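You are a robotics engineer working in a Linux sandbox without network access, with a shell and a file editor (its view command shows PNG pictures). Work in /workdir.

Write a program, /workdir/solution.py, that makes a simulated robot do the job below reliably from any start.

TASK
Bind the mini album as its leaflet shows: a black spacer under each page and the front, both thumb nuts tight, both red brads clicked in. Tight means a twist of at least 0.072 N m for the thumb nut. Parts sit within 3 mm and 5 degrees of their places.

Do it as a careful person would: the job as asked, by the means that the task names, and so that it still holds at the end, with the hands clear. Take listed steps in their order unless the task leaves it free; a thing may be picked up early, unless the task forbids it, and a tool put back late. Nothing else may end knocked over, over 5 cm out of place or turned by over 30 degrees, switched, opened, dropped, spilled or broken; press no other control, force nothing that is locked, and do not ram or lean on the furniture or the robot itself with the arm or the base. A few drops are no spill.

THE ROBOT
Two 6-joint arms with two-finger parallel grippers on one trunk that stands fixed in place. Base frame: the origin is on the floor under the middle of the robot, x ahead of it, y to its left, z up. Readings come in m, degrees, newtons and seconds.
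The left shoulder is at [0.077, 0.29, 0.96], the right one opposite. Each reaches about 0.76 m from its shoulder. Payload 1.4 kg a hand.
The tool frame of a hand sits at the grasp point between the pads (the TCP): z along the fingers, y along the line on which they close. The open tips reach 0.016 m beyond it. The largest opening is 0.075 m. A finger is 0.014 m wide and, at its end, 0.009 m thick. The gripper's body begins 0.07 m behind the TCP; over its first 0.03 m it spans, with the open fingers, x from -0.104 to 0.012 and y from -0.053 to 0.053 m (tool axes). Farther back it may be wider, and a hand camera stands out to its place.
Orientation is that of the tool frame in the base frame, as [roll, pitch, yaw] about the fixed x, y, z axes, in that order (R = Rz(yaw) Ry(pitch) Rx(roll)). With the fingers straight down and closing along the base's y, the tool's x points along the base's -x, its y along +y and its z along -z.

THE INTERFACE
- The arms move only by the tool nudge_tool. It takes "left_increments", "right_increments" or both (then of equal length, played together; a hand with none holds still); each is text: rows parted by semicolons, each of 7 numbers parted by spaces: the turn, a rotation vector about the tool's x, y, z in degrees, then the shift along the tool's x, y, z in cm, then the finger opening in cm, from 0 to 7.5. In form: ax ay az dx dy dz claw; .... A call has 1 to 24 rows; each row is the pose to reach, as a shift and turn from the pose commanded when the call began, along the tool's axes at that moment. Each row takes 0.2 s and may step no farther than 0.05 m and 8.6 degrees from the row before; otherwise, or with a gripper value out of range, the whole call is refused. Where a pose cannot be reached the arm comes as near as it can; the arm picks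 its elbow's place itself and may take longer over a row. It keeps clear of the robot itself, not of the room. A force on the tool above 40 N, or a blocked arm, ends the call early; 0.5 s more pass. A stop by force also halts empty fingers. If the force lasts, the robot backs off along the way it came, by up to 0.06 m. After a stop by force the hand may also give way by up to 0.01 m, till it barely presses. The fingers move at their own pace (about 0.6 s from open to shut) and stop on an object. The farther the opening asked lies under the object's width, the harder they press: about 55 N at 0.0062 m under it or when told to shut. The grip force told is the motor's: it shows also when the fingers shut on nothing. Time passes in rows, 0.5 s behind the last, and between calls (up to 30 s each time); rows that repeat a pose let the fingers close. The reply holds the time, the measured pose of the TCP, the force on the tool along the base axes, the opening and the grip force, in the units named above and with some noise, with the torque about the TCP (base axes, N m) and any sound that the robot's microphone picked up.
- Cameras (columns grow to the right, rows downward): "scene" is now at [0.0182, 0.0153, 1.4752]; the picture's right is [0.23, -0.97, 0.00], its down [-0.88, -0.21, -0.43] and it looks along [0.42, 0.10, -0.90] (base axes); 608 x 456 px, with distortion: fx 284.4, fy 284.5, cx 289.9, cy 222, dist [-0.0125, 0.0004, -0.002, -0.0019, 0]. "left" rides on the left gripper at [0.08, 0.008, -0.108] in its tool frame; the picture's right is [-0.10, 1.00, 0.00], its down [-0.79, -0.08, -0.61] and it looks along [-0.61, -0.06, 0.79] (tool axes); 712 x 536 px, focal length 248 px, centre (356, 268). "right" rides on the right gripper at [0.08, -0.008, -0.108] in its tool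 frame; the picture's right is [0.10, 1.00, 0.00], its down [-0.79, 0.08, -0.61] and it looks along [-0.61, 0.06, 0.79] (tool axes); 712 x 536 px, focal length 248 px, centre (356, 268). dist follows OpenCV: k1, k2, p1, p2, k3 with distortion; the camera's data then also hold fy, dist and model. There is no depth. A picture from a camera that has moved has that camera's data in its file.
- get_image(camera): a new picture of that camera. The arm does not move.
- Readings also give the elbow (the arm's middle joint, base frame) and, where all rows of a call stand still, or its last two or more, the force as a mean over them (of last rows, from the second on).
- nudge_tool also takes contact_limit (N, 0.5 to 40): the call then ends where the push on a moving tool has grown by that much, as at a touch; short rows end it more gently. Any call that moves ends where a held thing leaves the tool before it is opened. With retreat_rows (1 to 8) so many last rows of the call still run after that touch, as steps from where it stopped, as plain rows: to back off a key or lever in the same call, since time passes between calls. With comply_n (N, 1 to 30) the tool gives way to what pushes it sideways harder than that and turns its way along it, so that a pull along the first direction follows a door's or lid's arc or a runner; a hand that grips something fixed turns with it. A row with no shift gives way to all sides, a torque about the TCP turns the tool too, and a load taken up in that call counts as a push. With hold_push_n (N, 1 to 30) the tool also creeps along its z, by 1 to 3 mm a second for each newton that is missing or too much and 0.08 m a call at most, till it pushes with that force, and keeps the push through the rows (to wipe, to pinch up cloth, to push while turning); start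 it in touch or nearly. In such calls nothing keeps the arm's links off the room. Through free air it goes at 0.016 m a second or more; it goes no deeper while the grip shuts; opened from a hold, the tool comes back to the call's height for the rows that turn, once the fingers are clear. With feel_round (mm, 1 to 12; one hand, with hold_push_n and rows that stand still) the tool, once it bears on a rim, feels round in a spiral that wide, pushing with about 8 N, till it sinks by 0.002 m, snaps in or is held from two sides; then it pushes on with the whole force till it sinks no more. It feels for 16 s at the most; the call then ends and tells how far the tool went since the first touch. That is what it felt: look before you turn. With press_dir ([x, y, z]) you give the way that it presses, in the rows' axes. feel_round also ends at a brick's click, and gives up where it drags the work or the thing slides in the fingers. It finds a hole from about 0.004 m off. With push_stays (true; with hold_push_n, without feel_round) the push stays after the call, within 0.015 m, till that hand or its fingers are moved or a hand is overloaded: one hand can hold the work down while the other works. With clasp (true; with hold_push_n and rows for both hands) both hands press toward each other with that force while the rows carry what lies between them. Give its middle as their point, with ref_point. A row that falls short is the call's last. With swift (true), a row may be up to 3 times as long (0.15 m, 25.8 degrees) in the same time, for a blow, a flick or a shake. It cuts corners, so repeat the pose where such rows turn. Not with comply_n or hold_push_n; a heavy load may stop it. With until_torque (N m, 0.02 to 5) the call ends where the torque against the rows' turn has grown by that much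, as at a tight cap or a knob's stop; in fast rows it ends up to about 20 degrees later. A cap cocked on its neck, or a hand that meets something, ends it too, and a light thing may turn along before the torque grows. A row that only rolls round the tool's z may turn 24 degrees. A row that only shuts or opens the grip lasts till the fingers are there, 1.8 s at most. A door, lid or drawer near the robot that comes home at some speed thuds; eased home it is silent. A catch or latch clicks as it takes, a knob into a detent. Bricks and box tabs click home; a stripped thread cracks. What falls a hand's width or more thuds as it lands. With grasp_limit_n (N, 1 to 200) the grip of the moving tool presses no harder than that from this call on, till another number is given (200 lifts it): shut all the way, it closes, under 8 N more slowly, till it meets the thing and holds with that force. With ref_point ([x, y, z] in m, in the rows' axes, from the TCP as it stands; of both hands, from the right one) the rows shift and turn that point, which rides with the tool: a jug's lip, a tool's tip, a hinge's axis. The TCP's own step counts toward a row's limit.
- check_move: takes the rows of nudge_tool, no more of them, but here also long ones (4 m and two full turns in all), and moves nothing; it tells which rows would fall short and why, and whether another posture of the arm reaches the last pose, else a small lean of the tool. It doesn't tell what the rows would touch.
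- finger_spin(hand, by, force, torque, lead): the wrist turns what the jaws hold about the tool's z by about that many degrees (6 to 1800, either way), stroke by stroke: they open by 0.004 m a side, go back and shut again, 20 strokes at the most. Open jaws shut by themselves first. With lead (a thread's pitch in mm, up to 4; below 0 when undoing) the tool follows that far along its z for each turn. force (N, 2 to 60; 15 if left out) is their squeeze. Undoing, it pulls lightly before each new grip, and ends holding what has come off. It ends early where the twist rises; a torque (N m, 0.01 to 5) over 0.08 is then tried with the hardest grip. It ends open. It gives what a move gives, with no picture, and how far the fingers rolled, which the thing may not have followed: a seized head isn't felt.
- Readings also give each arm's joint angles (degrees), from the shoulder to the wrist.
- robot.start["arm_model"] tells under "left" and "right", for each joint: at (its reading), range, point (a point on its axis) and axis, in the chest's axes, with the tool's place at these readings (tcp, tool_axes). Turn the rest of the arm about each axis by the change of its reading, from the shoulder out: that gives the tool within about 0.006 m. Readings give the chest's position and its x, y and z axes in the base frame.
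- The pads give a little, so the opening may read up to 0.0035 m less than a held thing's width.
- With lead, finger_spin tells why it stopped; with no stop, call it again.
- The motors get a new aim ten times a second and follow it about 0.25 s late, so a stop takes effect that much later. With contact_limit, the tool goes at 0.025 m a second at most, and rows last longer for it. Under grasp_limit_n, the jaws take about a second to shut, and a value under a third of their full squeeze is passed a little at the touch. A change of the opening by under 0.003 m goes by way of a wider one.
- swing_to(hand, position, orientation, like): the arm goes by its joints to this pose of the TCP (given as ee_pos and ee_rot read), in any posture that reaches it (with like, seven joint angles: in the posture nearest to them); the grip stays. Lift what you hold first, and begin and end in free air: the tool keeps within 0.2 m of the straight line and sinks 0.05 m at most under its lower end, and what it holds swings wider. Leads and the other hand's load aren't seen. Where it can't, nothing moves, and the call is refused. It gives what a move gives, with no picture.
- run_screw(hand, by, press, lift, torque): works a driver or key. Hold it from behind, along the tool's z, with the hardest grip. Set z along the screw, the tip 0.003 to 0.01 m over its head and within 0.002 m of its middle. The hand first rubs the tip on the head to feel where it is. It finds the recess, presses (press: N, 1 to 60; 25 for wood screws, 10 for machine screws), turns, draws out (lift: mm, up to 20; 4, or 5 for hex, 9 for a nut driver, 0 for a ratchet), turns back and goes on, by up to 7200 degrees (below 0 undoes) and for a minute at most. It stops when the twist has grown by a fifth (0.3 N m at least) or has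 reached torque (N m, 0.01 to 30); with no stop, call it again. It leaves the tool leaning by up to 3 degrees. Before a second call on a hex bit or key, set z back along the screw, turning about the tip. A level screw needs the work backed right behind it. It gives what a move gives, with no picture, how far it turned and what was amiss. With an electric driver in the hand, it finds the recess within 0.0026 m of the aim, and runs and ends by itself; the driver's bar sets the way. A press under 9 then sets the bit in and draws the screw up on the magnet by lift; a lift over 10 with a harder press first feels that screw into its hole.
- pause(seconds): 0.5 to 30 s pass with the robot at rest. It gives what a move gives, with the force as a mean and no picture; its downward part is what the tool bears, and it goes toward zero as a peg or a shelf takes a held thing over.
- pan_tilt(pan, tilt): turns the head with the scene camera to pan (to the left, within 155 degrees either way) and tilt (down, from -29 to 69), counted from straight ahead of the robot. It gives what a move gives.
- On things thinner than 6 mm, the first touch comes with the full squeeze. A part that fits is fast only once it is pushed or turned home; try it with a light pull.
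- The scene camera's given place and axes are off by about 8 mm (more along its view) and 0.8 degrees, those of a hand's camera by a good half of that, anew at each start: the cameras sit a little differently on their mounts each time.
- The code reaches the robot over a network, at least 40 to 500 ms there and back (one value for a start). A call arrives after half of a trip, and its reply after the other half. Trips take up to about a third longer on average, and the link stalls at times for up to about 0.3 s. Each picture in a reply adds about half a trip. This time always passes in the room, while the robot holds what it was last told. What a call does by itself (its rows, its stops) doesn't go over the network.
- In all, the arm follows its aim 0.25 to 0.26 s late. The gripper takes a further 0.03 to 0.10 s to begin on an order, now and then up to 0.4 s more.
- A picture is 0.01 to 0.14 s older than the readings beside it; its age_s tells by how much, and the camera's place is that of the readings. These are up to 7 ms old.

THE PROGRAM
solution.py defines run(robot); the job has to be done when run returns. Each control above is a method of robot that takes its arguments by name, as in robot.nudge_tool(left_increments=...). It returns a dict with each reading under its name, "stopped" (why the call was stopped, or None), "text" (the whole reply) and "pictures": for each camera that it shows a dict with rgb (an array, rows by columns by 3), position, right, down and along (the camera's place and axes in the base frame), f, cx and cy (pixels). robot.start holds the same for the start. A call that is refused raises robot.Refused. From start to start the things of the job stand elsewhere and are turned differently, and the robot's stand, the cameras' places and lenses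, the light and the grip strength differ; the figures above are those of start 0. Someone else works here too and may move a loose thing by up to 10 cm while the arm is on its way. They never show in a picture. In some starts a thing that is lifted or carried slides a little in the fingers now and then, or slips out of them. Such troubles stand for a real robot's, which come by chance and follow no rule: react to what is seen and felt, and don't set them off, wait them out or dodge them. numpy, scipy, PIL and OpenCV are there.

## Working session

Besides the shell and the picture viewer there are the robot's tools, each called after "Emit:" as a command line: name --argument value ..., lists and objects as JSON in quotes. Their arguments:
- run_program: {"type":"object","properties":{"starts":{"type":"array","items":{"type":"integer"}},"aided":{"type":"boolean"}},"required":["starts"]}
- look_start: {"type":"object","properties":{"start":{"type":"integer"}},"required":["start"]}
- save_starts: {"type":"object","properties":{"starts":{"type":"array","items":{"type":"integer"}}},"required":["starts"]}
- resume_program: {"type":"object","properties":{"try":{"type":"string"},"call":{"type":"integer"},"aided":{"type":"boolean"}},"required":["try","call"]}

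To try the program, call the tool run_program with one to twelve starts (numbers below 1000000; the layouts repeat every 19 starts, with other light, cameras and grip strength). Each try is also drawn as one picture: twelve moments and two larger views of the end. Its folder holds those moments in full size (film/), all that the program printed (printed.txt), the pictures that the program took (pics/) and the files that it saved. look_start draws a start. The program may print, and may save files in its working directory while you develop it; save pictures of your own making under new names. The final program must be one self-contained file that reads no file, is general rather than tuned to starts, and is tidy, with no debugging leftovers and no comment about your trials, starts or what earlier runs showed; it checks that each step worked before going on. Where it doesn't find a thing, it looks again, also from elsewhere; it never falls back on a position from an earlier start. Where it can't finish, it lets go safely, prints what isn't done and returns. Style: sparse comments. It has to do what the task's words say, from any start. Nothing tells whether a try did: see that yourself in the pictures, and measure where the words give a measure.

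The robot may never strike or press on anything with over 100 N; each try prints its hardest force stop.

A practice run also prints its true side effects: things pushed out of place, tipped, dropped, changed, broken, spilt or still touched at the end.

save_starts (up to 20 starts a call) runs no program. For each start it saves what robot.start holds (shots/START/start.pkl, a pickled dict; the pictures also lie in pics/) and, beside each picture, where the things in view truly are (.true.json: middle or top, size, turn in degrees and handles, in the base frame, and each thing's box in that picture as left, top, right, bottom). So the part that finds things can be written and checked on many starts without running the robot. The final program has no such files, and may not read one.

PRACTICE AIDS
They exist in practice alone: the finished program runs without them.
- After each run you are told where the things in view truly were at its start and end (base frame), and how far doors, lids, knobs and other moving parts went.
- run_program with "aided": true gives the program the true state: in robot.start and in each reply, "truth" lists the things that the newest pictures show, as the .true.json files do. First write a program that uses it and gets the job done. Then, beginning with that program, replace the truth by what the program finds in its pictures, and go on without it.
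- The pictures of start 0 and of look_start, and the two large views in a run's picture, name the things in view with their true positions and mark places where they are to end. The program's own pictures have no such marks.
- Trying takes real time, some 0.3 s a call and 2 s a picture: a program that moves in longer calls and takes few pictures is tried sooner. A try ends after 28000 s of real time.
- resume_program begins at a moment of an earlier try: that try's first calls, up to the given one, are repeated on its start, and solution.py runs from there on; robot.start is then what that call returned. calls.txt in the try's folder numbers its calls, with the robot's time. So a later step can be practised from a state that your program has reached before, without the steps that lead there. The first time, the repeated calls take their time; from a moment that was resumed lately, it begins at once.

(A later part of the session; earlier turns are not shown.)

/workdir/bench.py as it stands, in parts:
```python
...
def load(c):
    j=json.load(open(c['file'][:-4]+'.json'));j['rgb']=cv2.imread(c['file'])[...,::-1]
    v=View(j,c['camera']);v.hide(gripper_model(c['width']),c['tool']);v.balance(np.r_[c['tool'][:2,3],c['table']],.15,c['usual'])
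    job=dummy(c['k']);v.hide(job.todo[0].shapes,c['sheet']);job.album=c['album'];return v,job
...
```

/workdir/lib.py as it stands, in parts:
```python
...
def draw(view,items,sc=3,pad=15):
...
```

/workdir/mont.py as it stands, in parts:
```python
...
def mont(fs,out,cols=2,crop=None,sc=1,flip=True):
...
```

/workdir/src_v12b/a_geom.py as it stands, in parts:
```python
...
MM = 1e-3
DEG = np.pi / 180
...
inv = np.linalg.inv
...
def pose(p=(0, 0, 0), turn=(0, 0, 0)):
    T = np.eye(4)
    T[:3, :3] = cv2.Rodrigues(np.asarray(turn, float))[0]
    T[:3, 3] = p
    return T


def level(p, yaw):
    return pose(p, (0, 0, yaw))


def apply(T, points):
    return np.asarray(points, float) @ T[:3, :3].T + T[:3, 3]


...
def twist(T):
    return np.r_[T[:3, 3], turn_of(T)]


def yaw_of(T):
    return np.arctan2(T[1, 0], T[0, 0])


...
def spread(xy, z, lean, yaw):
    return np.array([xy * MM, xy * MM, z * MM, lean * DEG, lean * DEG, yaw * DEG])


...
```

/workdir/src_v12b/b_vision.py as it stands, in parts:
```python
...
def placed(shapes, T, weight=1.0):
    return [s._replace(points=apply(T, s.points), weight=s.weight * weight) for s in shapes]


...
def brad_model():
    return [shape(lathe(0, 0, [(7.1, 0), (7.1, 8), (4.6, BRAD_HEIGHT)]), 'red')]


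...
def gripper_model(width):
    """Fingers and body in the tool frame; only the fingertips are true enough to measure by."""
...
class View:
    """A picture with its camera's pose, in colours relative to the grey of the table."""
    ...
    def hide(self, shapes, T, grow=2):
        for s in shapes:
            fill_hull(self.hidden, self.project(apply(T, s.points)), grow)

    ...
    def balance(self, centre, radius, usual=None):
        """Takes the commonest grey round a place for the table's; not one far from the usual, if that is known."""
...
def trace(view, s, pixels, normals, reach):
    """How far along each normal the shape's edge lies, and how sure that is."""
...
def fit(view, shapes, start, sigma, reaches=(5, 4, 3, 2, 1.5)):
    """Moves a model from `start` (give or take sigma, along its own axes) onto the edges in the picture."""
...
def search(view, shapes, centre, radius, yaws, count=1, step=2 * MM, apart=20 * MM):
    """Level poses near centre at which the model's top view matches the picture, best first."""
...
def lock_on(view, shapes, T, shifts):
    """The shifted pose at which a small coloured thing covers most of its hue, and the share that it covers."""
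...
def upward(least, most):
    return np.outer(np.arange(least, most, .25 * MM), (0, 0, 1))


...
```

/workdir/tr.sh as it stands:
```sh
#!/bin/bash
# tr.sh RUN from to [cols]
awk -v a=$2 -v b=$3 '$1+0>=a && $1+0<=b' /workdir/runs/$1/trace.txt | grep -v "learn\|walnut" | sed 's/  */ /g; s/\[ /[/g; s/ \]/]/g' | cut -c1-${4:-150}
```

View /workdir/v/a.png

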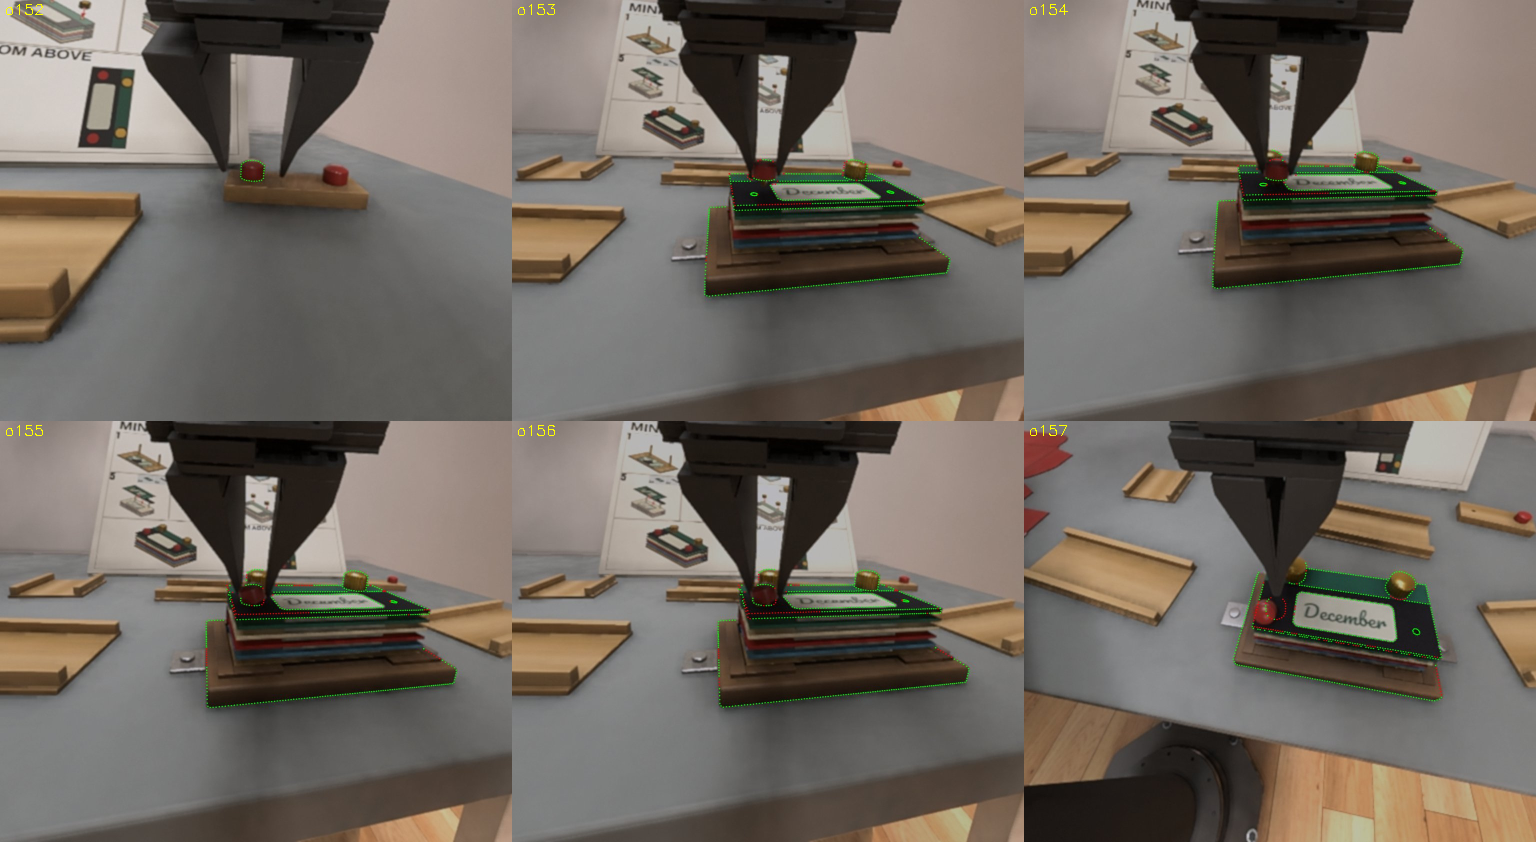

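```bash
cd /workdir && cat mont.py; ls runs/034_start247/pics | grep right.png | tail -30 | tr '\n' ' '; grep -n "get_image" runs/034_start247/calls.txt | sed -n 148,160p | cut -c1-120
```

```text
import cv2,numpy as np,sys
def mont(fs,out,cols=2,crop=None,sc=1,flip=True):
    ims=[]
    for f in fs:
        a=cv2.imread(f) if isinstance(f,str) else f
        if flip and not (isinstance(f,str) and 'scene' in f): a=a[::-1,::-1]
        if crop: a=a[crop[1]:crop[3],crop[0]:crop[2]]
        a=cv2.resize(np.ascontiguousarray(a),None,fx=sc,fy=sc,interpolation=cv2.INTER_CUBIC if sc>=1 else cv2.INTER_AREA)
        if isinstance(f,str): cv2.putText(a,f.split('/')[-1][:-4],(4,14),0,.5,(0,255,255),1)
        ims.append(a)
    H=max(a.shape[0] for a in ims);W=max(a.shape[1] for a in ims)
    ims=[np.pad(a,((0,H-a.shape[0]),(0,W-a.shape[1]),(0,0))) for a in ims]
    while len(ims)%cols: ims.append(ims[0]*0)
    cv2.imwrite(out,np.vstack([np.hstack(ims[i:i+cols]) for i in range(0,len(ims),cols)]))
652_right.png 654_right.png 656_right.png 660_right.png 662_right.png 672_right.png 674_right.png 676_right.png 678_right.png 682_right.png 684_right.png 694_right.png 696_right.png 698_right.png 700_right.png 704_right.png 706_right.png 716_right.png 718_right.png 720_right.png 722_right.png 726_right.png 728_right.png 738_right.png 740_right.png 742_right.png 744_right.png 748_right.png 750_right.png 760_right.png 536:536 1159.6 s get_image
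538:538 1161.8 s get_image
540:540 1163.9 s get_image
546:546 1174.6 s get_image
549:549 1179.6 s get_image
551:551 1186.3 s get_image
553:553 1192.9 s get_image
561:561 1209.9 s get_image
566:566 1221.1 s get_image
569:569 1228.5 s get_image
571:571 1231.0 s get_image
573:573 1235.2 s get_image
578:578 1247.1 s get_image
```

```bash
cd /workdir && python3 - <<'P'
import cv2,numpy as np
from mont import mont
ims=[]
for n in (540,546,549,551,553,561):
    a=cv2.imread(f'runs/034_start247/pics/{n}_right.png')[::-1,::-1]
    a=np.clip(255*(a/255.)**.7,0,255).astype('u1')
    ims.append(np.ascontiguousarray(a[245:335,300:410]))
mont(ims,'v/a.png',3,None,4.5,False)
P
```

```text
[ WARN:0@0.012] global loadsave.cpp:275 findDecoder imread_('runs/034_start247/pics/540_right.png'): can't open/read file: check file path/integrity
Traceback (most recent call last):
  File "<stdin>", line 5, in <module>
TypeError: 'NoneType' object is not subscriptable
```

View /workdir/v/a.png

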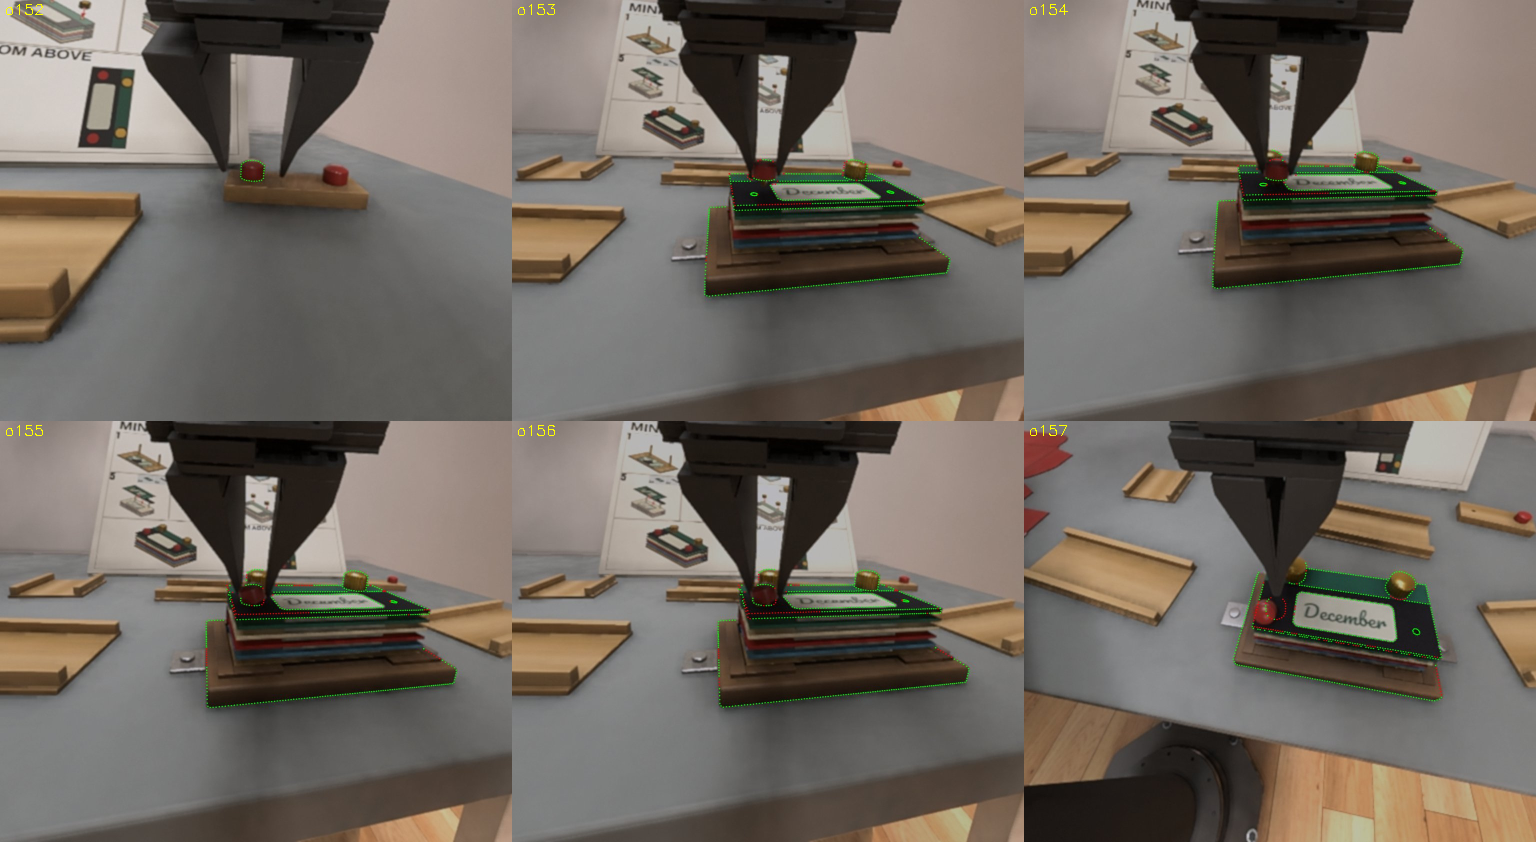

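```bash
cd /workdir && ls runs/034_start247/pics | grep png | sed -n 152,162p | tr '\n' ' '; python3 - <<'P'
import cv2,numpy as np,glob
from mont import mont
F=sorted(glob.glob('runs/034_start247/pics/*.png'))
F=[f for f in F if '/000_' not in f]
ims=[]
for n in (152,153,154,155,156,157):
    print(F[n-1])
    a=cv2.imread(F[n-1])[::-1,::-1]
    a=np.clip(255*(a/255.)**.7,0,255).astype('u1')
    ims.append(np.ascontiguousarray(a[245:335,300:410]))
mont(ims,'v/a.png',3,None,4.5,False)
P
```

```text
593_right.png 595_right.png 602_right.png 605_right.png 607_right.png 609_right.png 617_right.png 622_left.png 625_right.png 627_right.png 630_scene.png runs/034_start247/pics/605_right.png
runs/034_start247/pics/607_right.png
runs/034_start247/pics/609_right.png
runs/034_start247/pics/617_right.png
runs/034_start247/pics/622_left.png
runs/034_start247/pics/625_right.png
```

View /workdir/v/a.png

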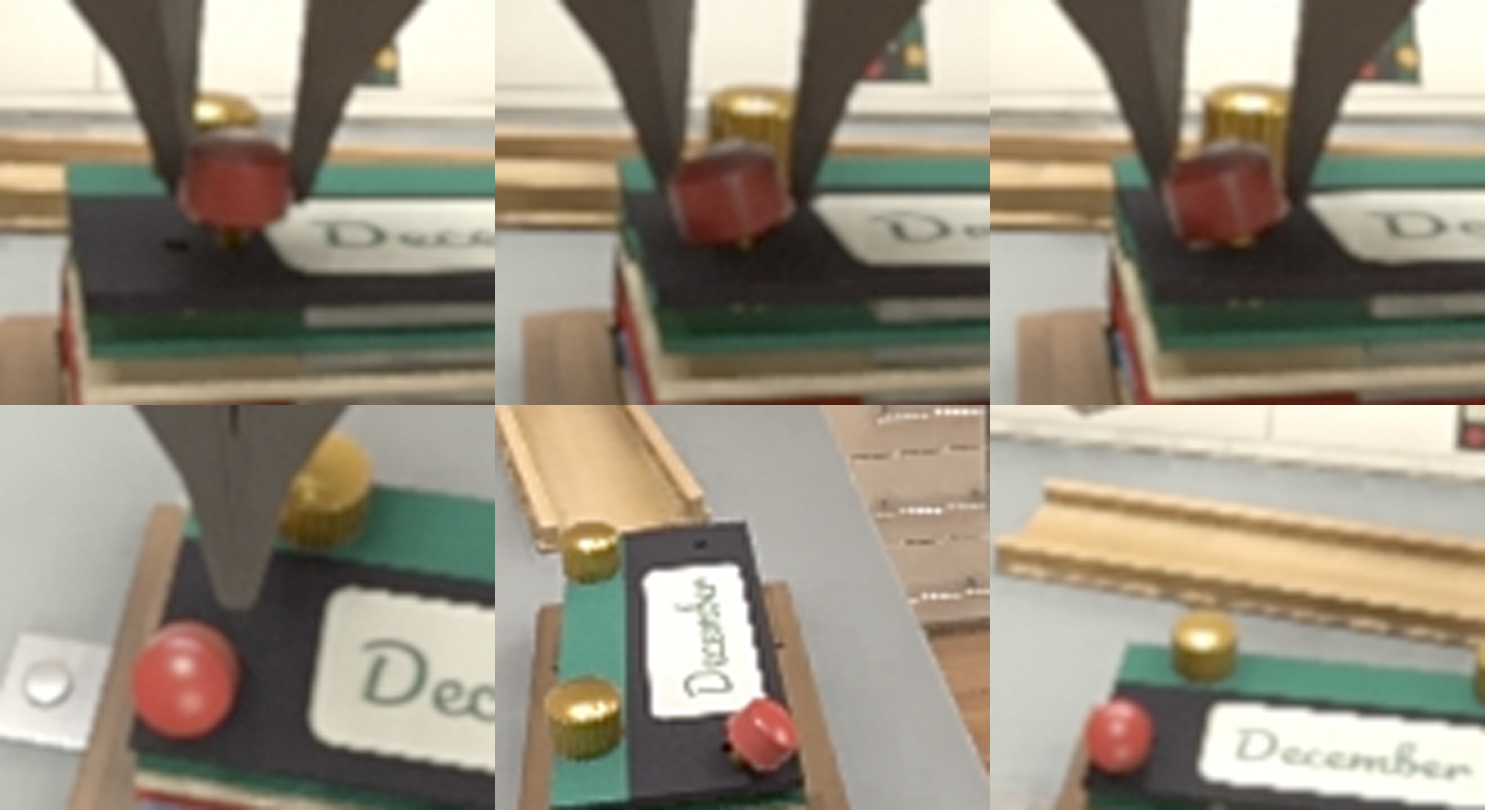

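```bash
cd /workdir && cat > an114.py <<'P'
import glob,re,sys
import numpy as np
rows=[]
for d in sorted(glob.glob('runs/0[123]*_start*')):
    try: L=open(d+'/trace.txt').read().split('\n')
    except: continue
    cur=None
    for l in L:
        if 'click_in ==== brad' in l or '==== nut' in l: cur=None
        if 'enter brad' in l:
            if cur is None: cur=dict(d=d[5:],w=[],rz=[],feel=0,click=None,press=0,home=None,state='enter',enters=0,t=l.split()[0]);rows.append(cur)
            cur['enters']+=1; cur['rz']=[]
        if cur is None: continue
        m=re.search(r' w (\d+\.\d)',l)
        if m and cur['state']!='done' and 8<float(m.group(1))<18: cur['w'].append(float(m.group(1)))
        m=re.search(r'check -> .* rz (\d+\.\d)',l)
        if m: cur['rz'].append(float(m.group(1)))
        if 'feel sway' in l: cur['feel']+=1
        if 'enter -> in' in l: cur['state']='press'
        if 'play ->' in l and cur['state']=='press': cur['press']+=1
        if 'push_home' in l:
            cur['state']='home'; cur['home']=l.split('push_home')[1].strip()[:30]
        if 'heard' in l and re.search('click|snap',l) and cur['click'] is None: cur['click']=(cur['state'],cur['press'])
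import collections
print(len(rows))
print(collections.Counter((r['click'],r['home']) for r in rows))
for r in rows:
    dw=max(r['w'])-r['w'][0] if r['w'] else 0
    if r['d'][:3]>='018' and (dw>.25 or r['click'] is None or r['click'][0]=='home' or r['feel']>3): print(r['d'],r['t'],'w %.1f..%.1f'%(r['w'][0],max(r['w'])),'feel',r['feel'],'sunk %.1f'%(max(r['rz'][1:])-r['rz'][-1]),r['click'],r['home'])
R=[r for r in rows if r['d'][:3]>='018']
print(len(R),collections.Counter((r['click'],r['home']) for r in R))
print(np.sort([round(max(r['rz'][1:])-r['rz'][-1],1) for r in R if r['click'] and r['click'][0]!='enter' and len(r['rz'])>1]))
print(np.sort([r['w'][0] for r in R]))
P
python3 an114.py
```

```text
112
Counter({(('press', 0), None): 82, (('home', 2), '-> True'): 12, (('enter', 0), None): 7, (('press', 0), '-> True'): 4, (('press', 1), '-> True'): 2, (None, None): 2, (('press', 1), None): 2, (None, 'TROUBLE the brad is not in its'): 1})
018_start33 983 w 13.5..13.5 feel 4 sunk 2.3 ('home', 2) -> True
018_start35 1470 w 13.0..13.0 feel 14 sunk 0.2 None None
018_start35 1607 w 15.1..15.1 feel 14 sunk 0.1 None None
018_start41 1045 w 13.7..13.7 feel 4 sunk 3.2 ('press', 1) None
018_start41 1112 w 13.0..13.3 feel 3 sunk 2.4 ('press', 0) None
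020_start47 1069 w 13.2..13.2 feel 1 sunk 3.0 ('home', 2) -> True
020_start48 1044 w 12.3..13.1 feel 3 sunk 3.6 ('press', 0) None
020_start51 1177 w 13.1..13.1 feel 2 sunk 3.7 ('home', 2) -> True
020_start52 1086 w 13.6..13.6 feel 4 sunk 4.8 ('enter', 0) None
023_start79 1140 w 12.8..12.8 feel 1 sunk 2.8 ('home', 2) -> True
023_start79 1208 w 13.6..13.6 feel 1 sunk 2.8 ('home', 2) -> True
023_start81 1279 w 13.5..13.5 feel 1 sunk 3.7 ('home', 2) -> True
023_start82 1070 w 13.0..13.0 feel 2 sunk 4.4 ('home', 2) -> True
023_start83 1259 w 13.1..13.1 feel 4 sunk 3.9 ('press', 0) None
027_start114 1208 w 12.9..12.9 feel 4 sunk 4.3 ('home', 2) -> True
027_start114 1297 w 12.4..13.0 feel 3 sunk 4.0 ('press', 0) None
027_start116 1059 w 12.0..12.6 feel 2 sunk 3.8 ('press', 0) None
027_start117 1268 w 13.2..13.2 feel 1 sunk 2.7 ('home', 2) -> True
027_start67 1354 w 12.7..13.2 feel 1 sunk 3.3 ('press', 0) None
027_start87 1092 w 13.5..13.5 feel 1 sunk 3.6 ('home', 2) -> True
034_start243 1338 w 13.3..13.3 feel 1 sunk 3.4 ('home', 2) -> True
034_start244 1005 w 13.1..13.4 feel 3 sunk 3.5 ('press', 0) None
034_start246 1159 w 13.1..13.1 feel 4 sunk 4.1 ('press', 0) None
034_start247 1168 w 13.1..14.5 feel 2 sunk 2.3 None TROUBLE the brad is not in its
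034_start249 1042 w 13.5..13.5 feel 1 sunk 2.3 ('home', 2) -> True
112 Counter({(('press', 0), None): 82, (('home', 2), '-> True'): 12, (('enter', 0), None): 7, (('press', 0), '-> True'): 4, (('press', 1), '-> True'): 2, (None, None): 2, (('press', 1), None): 2, (None, 'TROUBLE the brad is not in its'): 1})
[2.2 2.2 2.2 2.3 2.3 2.3 2.4 2.4 2.4 2.4 2.4 2.5 2.5 2.6 2.6 2.6 2.6 2.6
 2.6 2.7 2.7 2.7 2.7 2.7 2.7 2.8 2.8 2.8 2.8 2.8 2.8 2.8 2.9 2.9 2.9 2.9
 2.9 2.9 3.  3.  3.  3.1 3.1 3.1 3.1 3.1 3.1 3.2 3.2 3.2 3.3 3.3 3.3 3.3
 3.3 3.4 3.4 3.4 3.4 3.4 3.4 3.4 3.4 3.5 3.5 3.5 3.6 3.6 3.6 3.6 3.6 3.7
 3.7 3.7 3.7 3.7 3.8 3.8 3.8 3.8 3.8 3.8 3.8 3.8 3.8 3.8 3.8 3.9 3.9 3.9
 3.9 4.  4.  4.  4.  4.  4.1 4.2 4.2 4.2 4.3 4.4]
[12.  12.1 12.3 12.4 12.4 12.5 12.5 12.5 12.6 12.6 12.7 12.7 12.7 12.8
 12.8 12.9 12.9 13.  13.  13.  13.  13.  13.  13.  13.1 13.1 13.1 13.1
 13.1 13.1 13.1 13.1 13.1 13.1 13.1 13.1 13.1 13.1 13.1 13.1 13.1 13.1
 13.2 13.2 13.2 13.2 13.2 13.2 13.2 13.2 13.2 13.2 13.2 13.2 13.2 13.2
 13.2 13.2 13.2 13.2 13.2 13.2 13.2 13.3 13.3 13.3 13.3 13.3 13.3 13.3
 13.3 13.3 13.3 13.3 13.3 13.3 13.3 13.3 13.3 13.3 13.3 13.3 13.3 13.4
 13.4 13.4 13.4 13.4 13.4 13.4 13.4 13.4 13.5 13.5 13.5 13.5 13.5 13.5
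 13.5 13.5 13.5 13.5 13.5 13.6 13.6 13.6 13.6 13.6 13.6 13.7 13.7 15.1]
```

```bash
cd /workdir && cat > an115.py <<'P'
import glob,re,collections
n=collections.Counter();tot=collections.Counter()
for d in sorted(glob.glob('runs/0[0123]*_start*')):
    try: L=open(d+'/trace.txt').read().split('\n')
    except: continue
    part=None;forced=-9
    for l in L:
        m=re.search(r'(bind|screw_on|click_in) ==== (\w+)',l)
        if m: part=m.group(2)
        if re.search('==== (DROP|SPOIL)',l): forced=int(l.split()[0])
        if 'take -> True' in l or 'enter brad' in l or 'enter nut' in l: tot[part]+=1
        if re.search('(bind|screw_on|click_in) TROUBLE',l) and re.search('left the tool|not in the fingers|not seen in the fingers',l):
            print(d[5:],l.split()[0],part,l.split('TROUBLE')[1][:40],'forced' if int(l.split()[0])-forced<100 else ''); n[part]+=1
print(n,tot)
P
python3 an115.py; grep -l "left the tool\|not in the fingers" runs/*/printed.txt | tr '\n' ' '
```

```text
009_start0 164 blue  the blue is not in the fingers 
012_start3 1978 nut  the right arm was stopped: stopped in r 
014_start0 380 nut  the right arm was stopped: stopped in r 
014_start15 355 nut  the right arm was stopped: stopped in r 
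014_start15 415 nut  the right arm was stopped: stopped in r 
014_start7 328 nut  the right arm was stopped: stopped in r 
015_start3 344 nut  the right arm was stopped: stopped in r 
015_start7 387 nut  the right arm was stopped: stopped in r 
017_start23 146 blue  the right arm was stopped: stopped in r 
018_start42 141 blue  the right arm was stopped: stopped in r 
020_start45 136 blue  the right arm was stopped: stopped in r 
020_start51 579 front  the left arm was stopped: stopped in ro 
020_start55 125 spacer  the right arm was stopped: stopped in r 
021_start59 274 blue  the left arm was stopped: stopped in ro forced
023_start81 474 green  the left arm was stopped: stopped in ro 
023_start84 632 green  the left arm was stopped: stopped in ro 
023_start88 346 red  the right arm was stopped: stopped in r 
024_start91 452 red  the right arm was stopped: stopped in r forced
024_start93 439 red  the right arm was stopped: stopped in r forced
026_start103 231 blue  the left arm was stopped: stopped in ro 
026_start106 371 spacer  the spacer is not in the fingers 
027_start109 596 front  the left arm was stopped: stopped in ro 
031_start233 1247 front  the left arm was stopped: stopped in ro forced
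031_start237 892 green  the left arm was stopped: stopped in ro 
033_start231 628 green  the left arm was stopped: stopped in ro forced
Counter({'nut': 7, 'blue': 6, 'green': 4, 'front': 3, 'red': 3, 'spacer': 2}) Counter({'spacer': 836, 'green': 297, 'red': 218, 'blue': 211, 'cream': 174, 'front': 132, 'nut': 114, 'brad': 112})
runs/009_start0/printed.txt runs/012_start3/printed.txt runs/014_start0/printed.txt runs/014_start15/printed.txt runs/014_start7/printed.txt runs/015_start3/printed.txt runs/015_start7/printed.txt runs/017_start23/printed.txt runs/018_start42/printed.txt runs/020_start45/printed.txt runs/020_start51/printed.txt runs/020_start55/printed.txt runs/021_start59/printed.txt runs/022_start77/printed.txt runs/023_start81/printed.txt runs/023_start84/printed.txt runs/023_start88/printed.txt runs/024_start91/printed.txt runs/024_start93/printed.txt runs/026_start103/printed.txt runs/026_start106/printed.txt runs/027_start109/printed.txt runs/028_start128/printed.txt runs/031_start233/printed.txt runs/031_start237/printed.txt runs/033_start231/printed.txt 
```

```bash
cd /workdir && grep -l "_STATE" src_v*/z_debug.py x*.py | tr '\n' ' '; ls runs/*/state*.pkl 2>/dev/null | tail -5; f=$(grep -l "_STATE" src_v*/z_debug.py | tail -1); grep -n -A14 "_STATE\|def _dump\|state%" $f | cut -c1-220 | head -60; cat x7.py | head -40
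```

```text
src_v2/z_debug.py src_v3/z_debug.py xs.py runs/012_start7/state599.pkl
runs/012_start7/state674.pkl
runs/012_start7/state745.pkl
runs/012_start7/state80.pkl
runs/012_start7/state829.pkl
126:def _dump(s, part):
127-    keep = s.robot; s.robot = None
128-    for a in s.arms: a.robot = None; a.reply = {k: v for k, v in a.reply.items() if k != 'pictures'}
129:    open('state%d.pkl' % _S['calls'], 'wb').write(pickle.dumps(_plain(s)))
130-    s.robot = keep
131-    for a in s.arms: a.robot = keep
132-    return '==== %s call %d' % (part.name, _S['calls'])
133-def _plain(o):
134-    if isinstance(o, Shape): return ('@Shape', tuple(o))
135-    if isinstance(o, Part): return ('@' + type(o).__name__, {k: _plain(v) if k != 'barred' else [] for k, v in vars(o).items()})
136-    if isinstance(o, (Job, Arm)): return ('@' + type(o).__name__, {k: _plain(v) for k, v in vars(o).items()})
137-    if isinstance(o, list): return [_plain(v) for v in o]
138-    return o
139-def _unplain(o):
140-    if isinstance(o, tuple) and len(o) == 2 and isinstance(o[0], str) and o[0][0] == '@':
141-        if o[0] == '@Shape': return Shape(*o[1])
142-        r = object.__new__(globals()[o[0][1:]]); r.__dict__.update({k: _unplain(v) for k, v in o[1].items()}); return r
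143-    if isinstance(o, list): return [_unplain(v) for v in o]
--
154:_STATE = None
155-exec(_EXTRA) if '_EXTRA' in globals() else None
156-_run0 = run
157-def run(robot):
158-    robot = _Proxy(robot)
159-    try:
160:        if _STATE is None:
161-            job = Job(robot)
162-            if '_patch' in globals(): _patch(job, robot.start)
163-            job.work()
164-        else:
165-            import base64, zlib
166:            jobs = [(_unplain(pickle.loads(zlib.decompress(base64.b64decode(b)))), n) for n, b in _STATE]
167-            job, _S['calls'] = min(jobs, key=lambda j: abs(max(a.reply['t'] for a in j[0].arms) - robot.start['t']))
168-            job.robot = robot
169-            for a in job.arms:
170-                a.robot = robot; a.__dict__.setdefault('load', np.zeros(6))
171-            if '_patch' in globals(): _patch(job, _S['calls'])
172-            job.work()
173-    except Exception: _fits(); print(traceback.format_exc()[-700:]); _p(traceback.format_exc())
174-    _flush(); pickle.dump([tuple(tuple(x) if isinstance(x, Fit) else x for x in l) for l in _LOG], open('log.pkl', 'wb'))

def _patch(job, start):
    _S['cap'] = 2600
    rng = np.random.default_rng(int(abs(start['left_ee_pos'][0]) * 1e4 + abs(start['right_ee_pos'][1]) * 1e5))
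    N = 7
    picks = {0, 2, 4, 6}
    order = list(job.todo)
    thread0 = job.thread
    def thread(arm, sheet, goal):
        if getattr(sheet, 'dropped', False) or order.index(sheet) not in picks: return thread0(arm, sheet, goal)
        sheet.dropped = True
        arm.rise(job.album[2, 3] + 68 * MM)
        end = moved(goal, job.album[:3, :3] @ (0, (-12 if sheet.strip else -22) * MM, 0)) @ inv(arm.held); end[2, 3] = arm.tool()[2, 3]
        k = rng.integers(12, 24); arm.go(arm.drawn_in(between(arm.tool(), end, 20)[min(k, 19)]), tries=1)
        arm.grip(sheet.width + 12 * MM); arm.grip(0)
        print('DROP', sheet.name, k, round(_S['t']), end='; '); _p('==== DROP', sheet.name, k)
        raise Trouble('.')
    job.thread = thread
    approach0 = job.approach
    def approach(arm, sheet, grip):
        ok = approach0(arm, sheet, grip)
        if ok and sheet.fell is not None and sheet.width > .01 and lean_of(sheet.T) > 5 * DEG and not getattr(sheet, 'spoilt', False):
            sheet.spoilt = True
            roll = np.arcsin(sheet.T[2, 1]); _p('==== SPOIL', roll / DEG)
            sheet.T = sheet.T @ pose(turn=(-roll - np.sign(roll) * 8 * DEG, 0, 0))
        return ok
    job.approach = approach
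    fit0 = job.fit_part
    def fit_part(part):
        if order.index(part) >= N: raise _Cap()
        fit0(part)
    job.fit_part = fit_part
    _S['watch'] = ('album back',)
```

```bash
cd /workdir && ./tr.sh 018_start35 1440 1500 140 | head -50; cat runs/018_start35/printed.txt | head
```

```text
 1440 play -> None off [-0.29 -1.74 -1.62] [-0.36 0.32 -0.21] F [-1.1, 0.5, -0.5] M [0.05, -0.05, 0.0] w 13.2 f 2.4 
 1440 TRUE front [0.7 -0.7 29.] y-44 t0 | nut [39.6 19.8 37.] y151 t0 | brad [-48.1 -15.6 35.] y-119 t2 | nut [-39.6 19.8 37.] y179 t0 | bac
 1440 lock [0. 0. -0.25] 0.57
 1440 o213 red 0.9 20 [0.01 -0.01 -0.01 -0.01 0.02 -0.] 
 1440 check -> [-0.14 -0.04 1.77] rz 817.1
 1440 enter -> in
 1443 TEXT heard: snap
 1443 play -> None off [0.7 0.26 -0.66] [0.14 0.35 -0.35] F [-3.2, -2.7, 4.7] M [0.03, 0.03, -0.01] w 13.2 f 3.0 
 1446 grip -> w 22.8 f 0.1
 1448 go -> [340. -10. 835.] x2 off [1.25 -1.9 0.33] [-0.18 0.12 -0.33] F [3.4, 3.5, -2.0] w 22.8
 1448 click_in ==== brad call 782
 1448 plan -> brad cost 27 right grip [-8. -3. 18.] tilt 44
 1450 go -> [341. -12. 840.] x1 off [0.09 -0.3 0.15] [0.19 -0.08 -0.39] F [-0.5, 0.3, -2.4] w 32.1
 1452 go -> [670. -66. 840.] x1 off [0.08 -1.21 -1.3] [-0.36 0.09 -0.08] F [-14.5, -4.7, -0.6] w 32.1
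 1454 go -> [670. -66. 819.] x1 off [-0.43 -1.65 -0.44] [-0.07 0.28 -0.33] F [1.3, 0.9, 1.3] w 32.1
 1454 TRUE front [0.7 -0.7 29.] y-44 t0 | nut [40.3 20.5 37.] y151 t0 | brad [-48.1 -14.1 33.] y-119 t0 | nut [-39.6 19.8 37.] y179 t0
 1454 lock [-0.26 -0.17 -0.59] 0.73
 1454 o214 pine 1.0 209 [0. 0.04 -0. -0.02 0.03 -0.03] (2 fits)
 1454 o214 red 1.0 30 [-0.12 0.76 2.4 0.01 -0. -0.] (3 fits)
 1454 sight_knob -> True [678. -61.9 755.5] yaw 0.0 lean 0.0 sd [1.2 0.61 0.7]
 1457 go -> [670. -65. 791.] x2 off [0.85 0.96 0.11] [0.35 -0.41 0.41] F [4.8, 3.6, -1.7] w 32.1
 1457 TRUE front [0.7 -0.7 29.] y-44 t0 | nut [40.3 20.5 37.] y151 t0 | brad [-48.1 -14.1 33.] y-119 t0 | nut [-39.6 19.8 37.] y179 t0
 1457 lock [0.92 -0.94 1.35] 0.64
 1457 o215 red 1.0 30 [0.55 0.39 1.11 0.01 0. -0.] (3 fits)
 1457 sight_knob -> True [677.8 -62.5 757.1] yaw 0.0 lean 0.0 sd [1.1 0.54 0.5]
 1461 go -> [670. -65. 782.] x3 off [-2.35 -0.29 -2.56] [-0.03 0.39 -0.06] F [-6.9, -2.4, -0.3] w 32.1
 1461 TRUE front [0.7 -0.7 29.] y-44 t0 | nut [40.3 20.5 37.] y151 t0 | brad [-48.1 -14.1 33.] y-119 t0 | nut [-39.6 19.8 37.] y179 t0
 1461 lock [-0.54 0.38 -1.34] 0.59
 1461 o216 red 1.0 29 [-0.27 1.12 0.82 0.01 0. -0.] (3 fits)
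 1461 sight_knob -> True [677.9 -62.2 756.9] yaw 0.0 lean 0.0 sd [1.05 0.52 0.4]
 1466 go -> [670. -65. 775.] x3 off [0.39 -0.15 -0.88] [-0.06 -0.14 0.05] F [-11.4, -4.8, 2.5] w 32.3
 1466 TRUE front [0.7 -0.7 29.] y-44 t0 | nut [40.3 20.5 37.] y151 t0 | brad [-48.1 -14.1 33.] y-119 t0 | nut [-39.6 19.8 37.] y179 t0
 1466 lock [-0.39 0.5 -0.7] 0.59
 1466 o217 red 1.0 30 [-0.11 -0.26 0.75 0.01 0. -0.] (3 fits)
 1466 sight_knob -> True [677.8 -61.8 756.1] yaw 0.0 lean 0.0 sd [1.01 0.51 0.36]
 1468 grip -> w 13.0 f 45.8
 1470 go -> [670. -64. 787.] x1 off [-1.42 1.8 1.06] [-0.07 0.6 0.04] F [6.1, 1.2, -2.1] w 13.0
 1470 enter brad
 1471 go -> [669. -62. 840.] x1 off [-1.48 -0.41 -2.03] [-0.07 0.19 -0.] F [-0.1, 0.0, -2.1] w 13.0
 1474 go -> [399. -75. 840.] x1 off [0.96 -1.52 1.08] [-0. -0.16 -0.13] F [4.2, 3.3, -2.3] w 13.0
 1475 go -> [399. -75. 824.] x1 off [-1.18 -1.09 -2.82] [-0.09 0.32 -0.07] F [1.9, 2.1, 0.4] w 13.0
 1475 TRUE front [0.7 -0.7 29.] y-44 t0 | nut [40.3 20.5 37.] y151 t0 | brad [-48.1 -14.1 33.] y-119 t0 | nut [-39.6 19.8 37.] y179 t0 | bra
 1475 lock [0. 0. 1.] 0.67
 1475 o218 red 0.94 16 [-0. 0. -0.37 0. -0.03 0.] 
 1475 check -> [-6.4 -0.71 12.37] rz 826.4
 1477 go -> [399. -75. 817.] x1 off [-0.56 1.64 -0.21] [-0.25 0.16 0.12] F [-0.7, -0.8, 1.0] w 13.0
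 1480 play -> None off [0.4 -2.51 -1.34] [-0.1 0.08 0.] F [-2.2, 0.1, 3.2] M [-0.03, 0.11, -0.01] w 13.0 f 2.6 
 1480 TRUE front [0.7 -0.7 29.] y-44 t0 | nut [40.3 20.5 37.] y151 t0 | brad [-48.1 -14.1 33.] y-119 t0 | nut [-39.6 19.8 37.] y179 t0 | bra
 1480 lock [0. 0. 0.25] 0.72
 1480 o219 red 0.88 16 [0. -0. 0.32 0.02 -0.02 -0.] 
the spacer does not go down the posts
the brad does not find its way in
the brad does not find its way in
the left arm falls short of a pose
the left arm falls short of a pose
the right arm falls short of a pose
the right arm falls short of a pose
the left arm falls short of a pose
the left arm falls short of a pose
the right arm falls short of a pose
```

```bash
cd /workdir && cat lib.py | head -40; cat > an116.py <<'P'
import glob,pickle,json,sys,cv2,numpy as np
exec(open('src/a_geom.py').read()+open('src/b_vision.py').read()+open('src/c_motion.py').read())
np.set_printoptions(suppress=True,precision=1,linewidth=200)
cases=[]
for d in sorted(glob.glob('runs/034_*')+glob.glob('runs/027_*')+glob.glob('runs/023_*')):
    try: L=pickle.load(open(d+'/log.pkl','rb'))
    except Exception as e: continue
    looks=[l for l in L if l[0]=='look']
    F=[f for f in sorted(glob.glob(d+'/pics/*.png'),key=lambda f:int(f.split('/')[-1].split('_')[0])) if '/000_' not in f and 'scene' not in f]
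    if len(F)!=len(looks): print(d,len(F),len(looks)); continue
    t0=[int(l.split()[0]) for l in open(d+'/trace.txt') if '==== brad' in l]
    if not t0: continue
    for f,l in zip(F,looks):
        _,num,side,_,camera,tool,mount,width,q,lag,read,held,table,t=l
        if t>=t0[0] and held is not None and .011<width<.017:
            pic=json.load(open(f[:-4]+'.json')); pic['rgb']=cv2.imread(f)[...,::-1].copy()
            v=View(pic,camera); v.hide(gripper_model(width),tool); v.balance(np.r_[tool[:2,3],table],.15)
            cases.append((d[5:],num,f,camera,tool,width,held,v.grey))
pickle.dump(cases,open('brads.pkl','wb')); print(len(cases))
P
python3 an116.py
```

```text
import glob,pickle,json
from scipy.optimize import least_squares
src=''.join(open(f).read() for f in sorted(glob.glob('/workdir/src/[a-y]_*.py')))
exec(compile(src,'sol','exec'))
np.set_printoptions(suppress=True,linewidth=200,precision=2)
from mont import mont
def cam_of(pic):
    T=np.eye(4);T[:3,:3]=Rotation.from_matrix(np.array([pic['right'],pic['down'],pic['along']]).T).as_matrix();T[:3,3]=pic['position'];return T
def draw(view,items,sc=3,pad=15):
    im=cv2.resize(np.clip(view.rgb[...,::-1]*125,0,255).astype('u1'),None,fx=sc,fy=sc,interpolation=cv2.INTER_CUBIC);U=[]
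    hid=cv2.resize(view.hidden,None,fx=sc,fy=sc,interpolation=cv2.INTER_NEAREST)
    cv2.drawContours(im,cv2.findContours(hid,cv2.RETR_LIST,cv2.CHAIN_APPROX_NONE)[0],-1,(255,0,255),1)
    for shapes,T in items:
        C=inv(view.camera)@T
        for s,p,n in outline(view,shapes,C):
            if len(p)<3: continue
            u=view.pixels(apply(C,p));o,w=trace(view,s,u,n,2);U.append(u)
            for a,b,c in zip(u,o,w): cv2.circle(im,tuple(np.round(((a+.5)*sc-.5)*4).astype(int)),3,(0,255,0) if c>.3 and abs(b)<1 else (0,0,255),-1,cv2.LINE_AA,2)
    if not U: return im[::sc,::sc]
    U=np.vstack(U);a=np.maximum(U.min(0)-pad,0).astype(int)*sc;b=(U.max(0)+pad).astype(int)*sc
    return im[a[1]:b[1],a[0]:b[0]]
249
```

```bash
cd /workdir && cat > an117.py <<'P'
exec(open('lib.py').read())
cases=pickle.load(open('brads.pkl','rb'))
shapes=brad_model()
def view_of(c):
    d,num,f,camera,tool,width,held,grey=c
    pic=json.load(open(f[:-4]+'.json')); pic['rgb']=cv2.imread(f)[...,::-1].copy()
    v=View(pic,camera); v.hide(gripper_model(width),tool); v.grey=grey; v.rgb=v.raw/grey
    return v
def cant(v,tool,T):
    # frame: pivot, y along closing
    frame=level(apply(T,(0,0,5.5*MM)),yaw_of(tool)+np.pi)
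    model=placed(shapes,inv(frame)@T)
    fits=[fit(v,model,frame@pose(turn=(a*DEG,0,0)),spread(.4,1,8,.1),(3,3,2,1.5)) for a in (0,-15,15)]
    return [(round(f.score,2),f.seen,twist(inv(frame)@f.T)/spread(1,1,1,1)) for f in fits],[f.T@inv(frame)@T for f in fits]
R=[];ims=[]
for c in cases:
    v=view_of(c);tool=c[4];guess=tool@c[6]
    sunk,_=lock_on(v,shapes,guess,upward(-7*MM,3*MM))
    r,Ts=cant(v,tool,sunk)
    k=int(np.argmax([x[0] for x in r]))
    R.append(np.r_[c[5]/MM,r[0][0],r[0][2][3:5],r[k][0],r[k][2][3:5]])
    if c[5]>.014 or abs(r[0][2][3])>7 or abs(r[0][2][4])>12:
        print(c[0],c[1],'w %.1f'%(c[5]/MM),*r); ims.append(cv2.resize(draw(v,[(shapes,Ts[k])],6,10)[::-1,::-1],(240,220)))
R=np.array(R);print(R.mean(0),R.std(0));print(np.percentile(R,[2,10,50,90,98],axis=0))
mont(ims[:24],'v/a.png',6,None,1,False)
P
python3 an117.py | cut -c1-220 | tail -40
```

```text
034_start247 155 w 14.5 (np.float64(0.67), 21, array([ 0.01, -0.06,  0.26, -5.37,  1.9 ,  0.02])) (np.float64(0.9), 21, array([  0.01,   0.27,   0.46, -18.25,   5.1 ,  -0.67])) (np.float64(0.52), 21, array([ 0.02, -0.12,
034_start247 156 w 14.5 (np.float64(0.64), 22, array([ 0.01, -0.2 , -0.13, -3.45,  0.11, -0.01])) (np.float64(0.86), 21, array([ -0.  ,   0.2 ,   0.13, -16.22,   5.37,  -0.7 ])) (np.float64(0.62), 21, array([ 0.  , -0.04
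[13.15  0.92  0.    1.77  0.95 -0.69  1.71] [0.29 0.06 1.63 2.19 0.05 3.79 2.23]
[[12.5   0.72 -3.73 -2.52  0.86 -8.96 -2.62]
 [12.7   0.84 -1.89 -1.27  0.89 -5.62 -1.37]
 [13.2   0.94  0.06  1.9   0.94 -0.43  1.86]
 [13.5   1.    1.79  4.47  1.    3.77  4.53]
 [13.6   1.    3.53  5.5   1.    7.65  5.41]]
```

View /workdir/v/a.png

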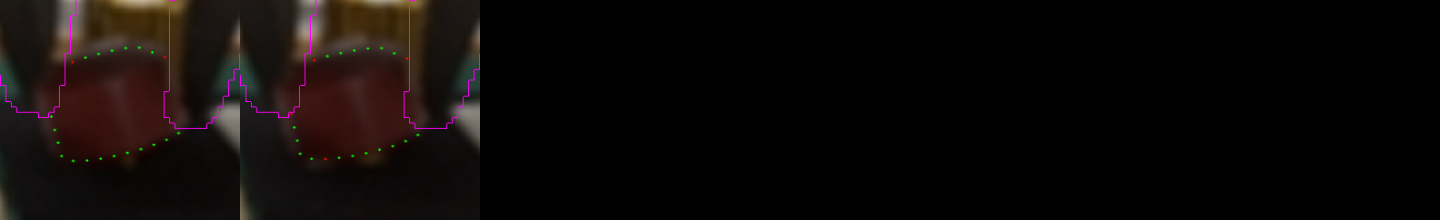

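```bash
cd /workdir && cat > an118.py <<'P'
import glob,re,numpy as np,collections
out=collections.defaultdict(list)
for d in sorted(glob.glob('runs/034_*')+glob.glob('runs/027_*')+glob.glob('runs/023_*')+glob.glob('runs/020_*')):
    try: L=open(d+'/trace.txt').read().split('\n')
    except: continue
    cur=None
    for l in L:
        m=re.search(r'enter (nut|brad)',l)
        if m: cur=dict(name=m.group(1),d=d[5:],t=l.split()[0],s=[],z=[]); out[m.group(1)].append(cur)
        if 'enter ->' in l or 'TROUBLE' in l: cur=None
        if cur is None: continue
        m=re.search(r'lock \[(.*)\]',l)
        if m: lock=float(m.group(1).split()[2])
        m=re.search(r'o\d+ (red|brass) \S+ \d+ \[(.*)\]',l)
        if m: cur['s'].append(round(lock+float(m.group(2).split()[2]),1))
for k,R in out.items():
    print(k,len(R))
    for r in R:
        if any(abs(s)>1 for s in r['s'][2:]): print('  ',r['d'],r['t'],r['s'])
    print('  first',np.percentile([r['s'][0] for r in R if r['s']],[0,5,50,95,100]))
P
python3 an118.py; ./tr.sh 034_start243 0 1400 130 | grep -B28 -A12 "lies out of reach" | grep -v " o[0-9][0-9][0-9] \| go -> \|grip ->" | head -50
```

```text
nut 90
   020_start47 626 [-1.2, 0.7, 1.1, -0.1]
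   023_start81 985 [0.9, 0.9, 1.1]
   027_start114 749 [-0.6, -0.3, -0.4, 1.1]
   027_start114 999 [-1.3, 0.4, 1.5]
   027_start87 673 [-0.9, -0.3, -0.2, -1.1, 0.8]
  first [-1.6   -1.2   -0.2    0.955  2.4  ]
brad 89
   020_start45 1151 [0.9, 0.9, 1.1]
   027_start110 1055 [0.9, 0.9, 1.0, 1.1]
   034_start247 1168 [0.5, 0.7, -1.9, 0.0]
  first [-3.2  -0.16  0.5   1.16  1.8 ]
 337 take -> True
 345 check -> [-0.53 -13.94 10.67 -0.53 -13.52 11.11]
 348 check -> [0.01 0.49 4.03 0.01 0.53 3.78]
 348 feel sway [2.5 2.5]
 355 play -> None off [0.37 -1.06 -4.79] [-0.29 -0.02 -0.01] F [-1.5, -1.8, -0.4] M [0.03, -0.04, 0.0] w 14.5 f 2.2 
 355 check -> [-0.13 -0.94 -3.02 -0.13 -1.06 -3.34]
 355 feel sway [1.8 1.8]
 362 play -> None off [-0.47 -0.86 -3.88] [-0.35 -0.07 0.09] F [-1.7, -2.2, 0.8] M [0.07, -0.02, 0.01] w 14.5 f 2.2 
 362 check -> [-0.56 -0.86 -10.33 -0.57 -0.91 -9.64]
 367 play -> None off [-2.41 0.25 0.46] [-0.32 -0.28 0.43] F [1.7, -0.1, 1.1] M [-0.02, 0.01, -0.02] w 14.5 f 0.0 
 367 check -> [-1.99 -0.75 -21.42 -1.99 -0.1 -21.47]
 372 seated -> True [-0.48 -0.13 0.92 -0.26 -0.5 -0.48]
 372 bind ==== cream call 160
 372 plan -> None
 372 plan -> None
 372 bind TROUBLE the cream lies out of reach
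 372 recover cream
 381 recover -> None
 381 find cream
 390 survey -> cream None
```

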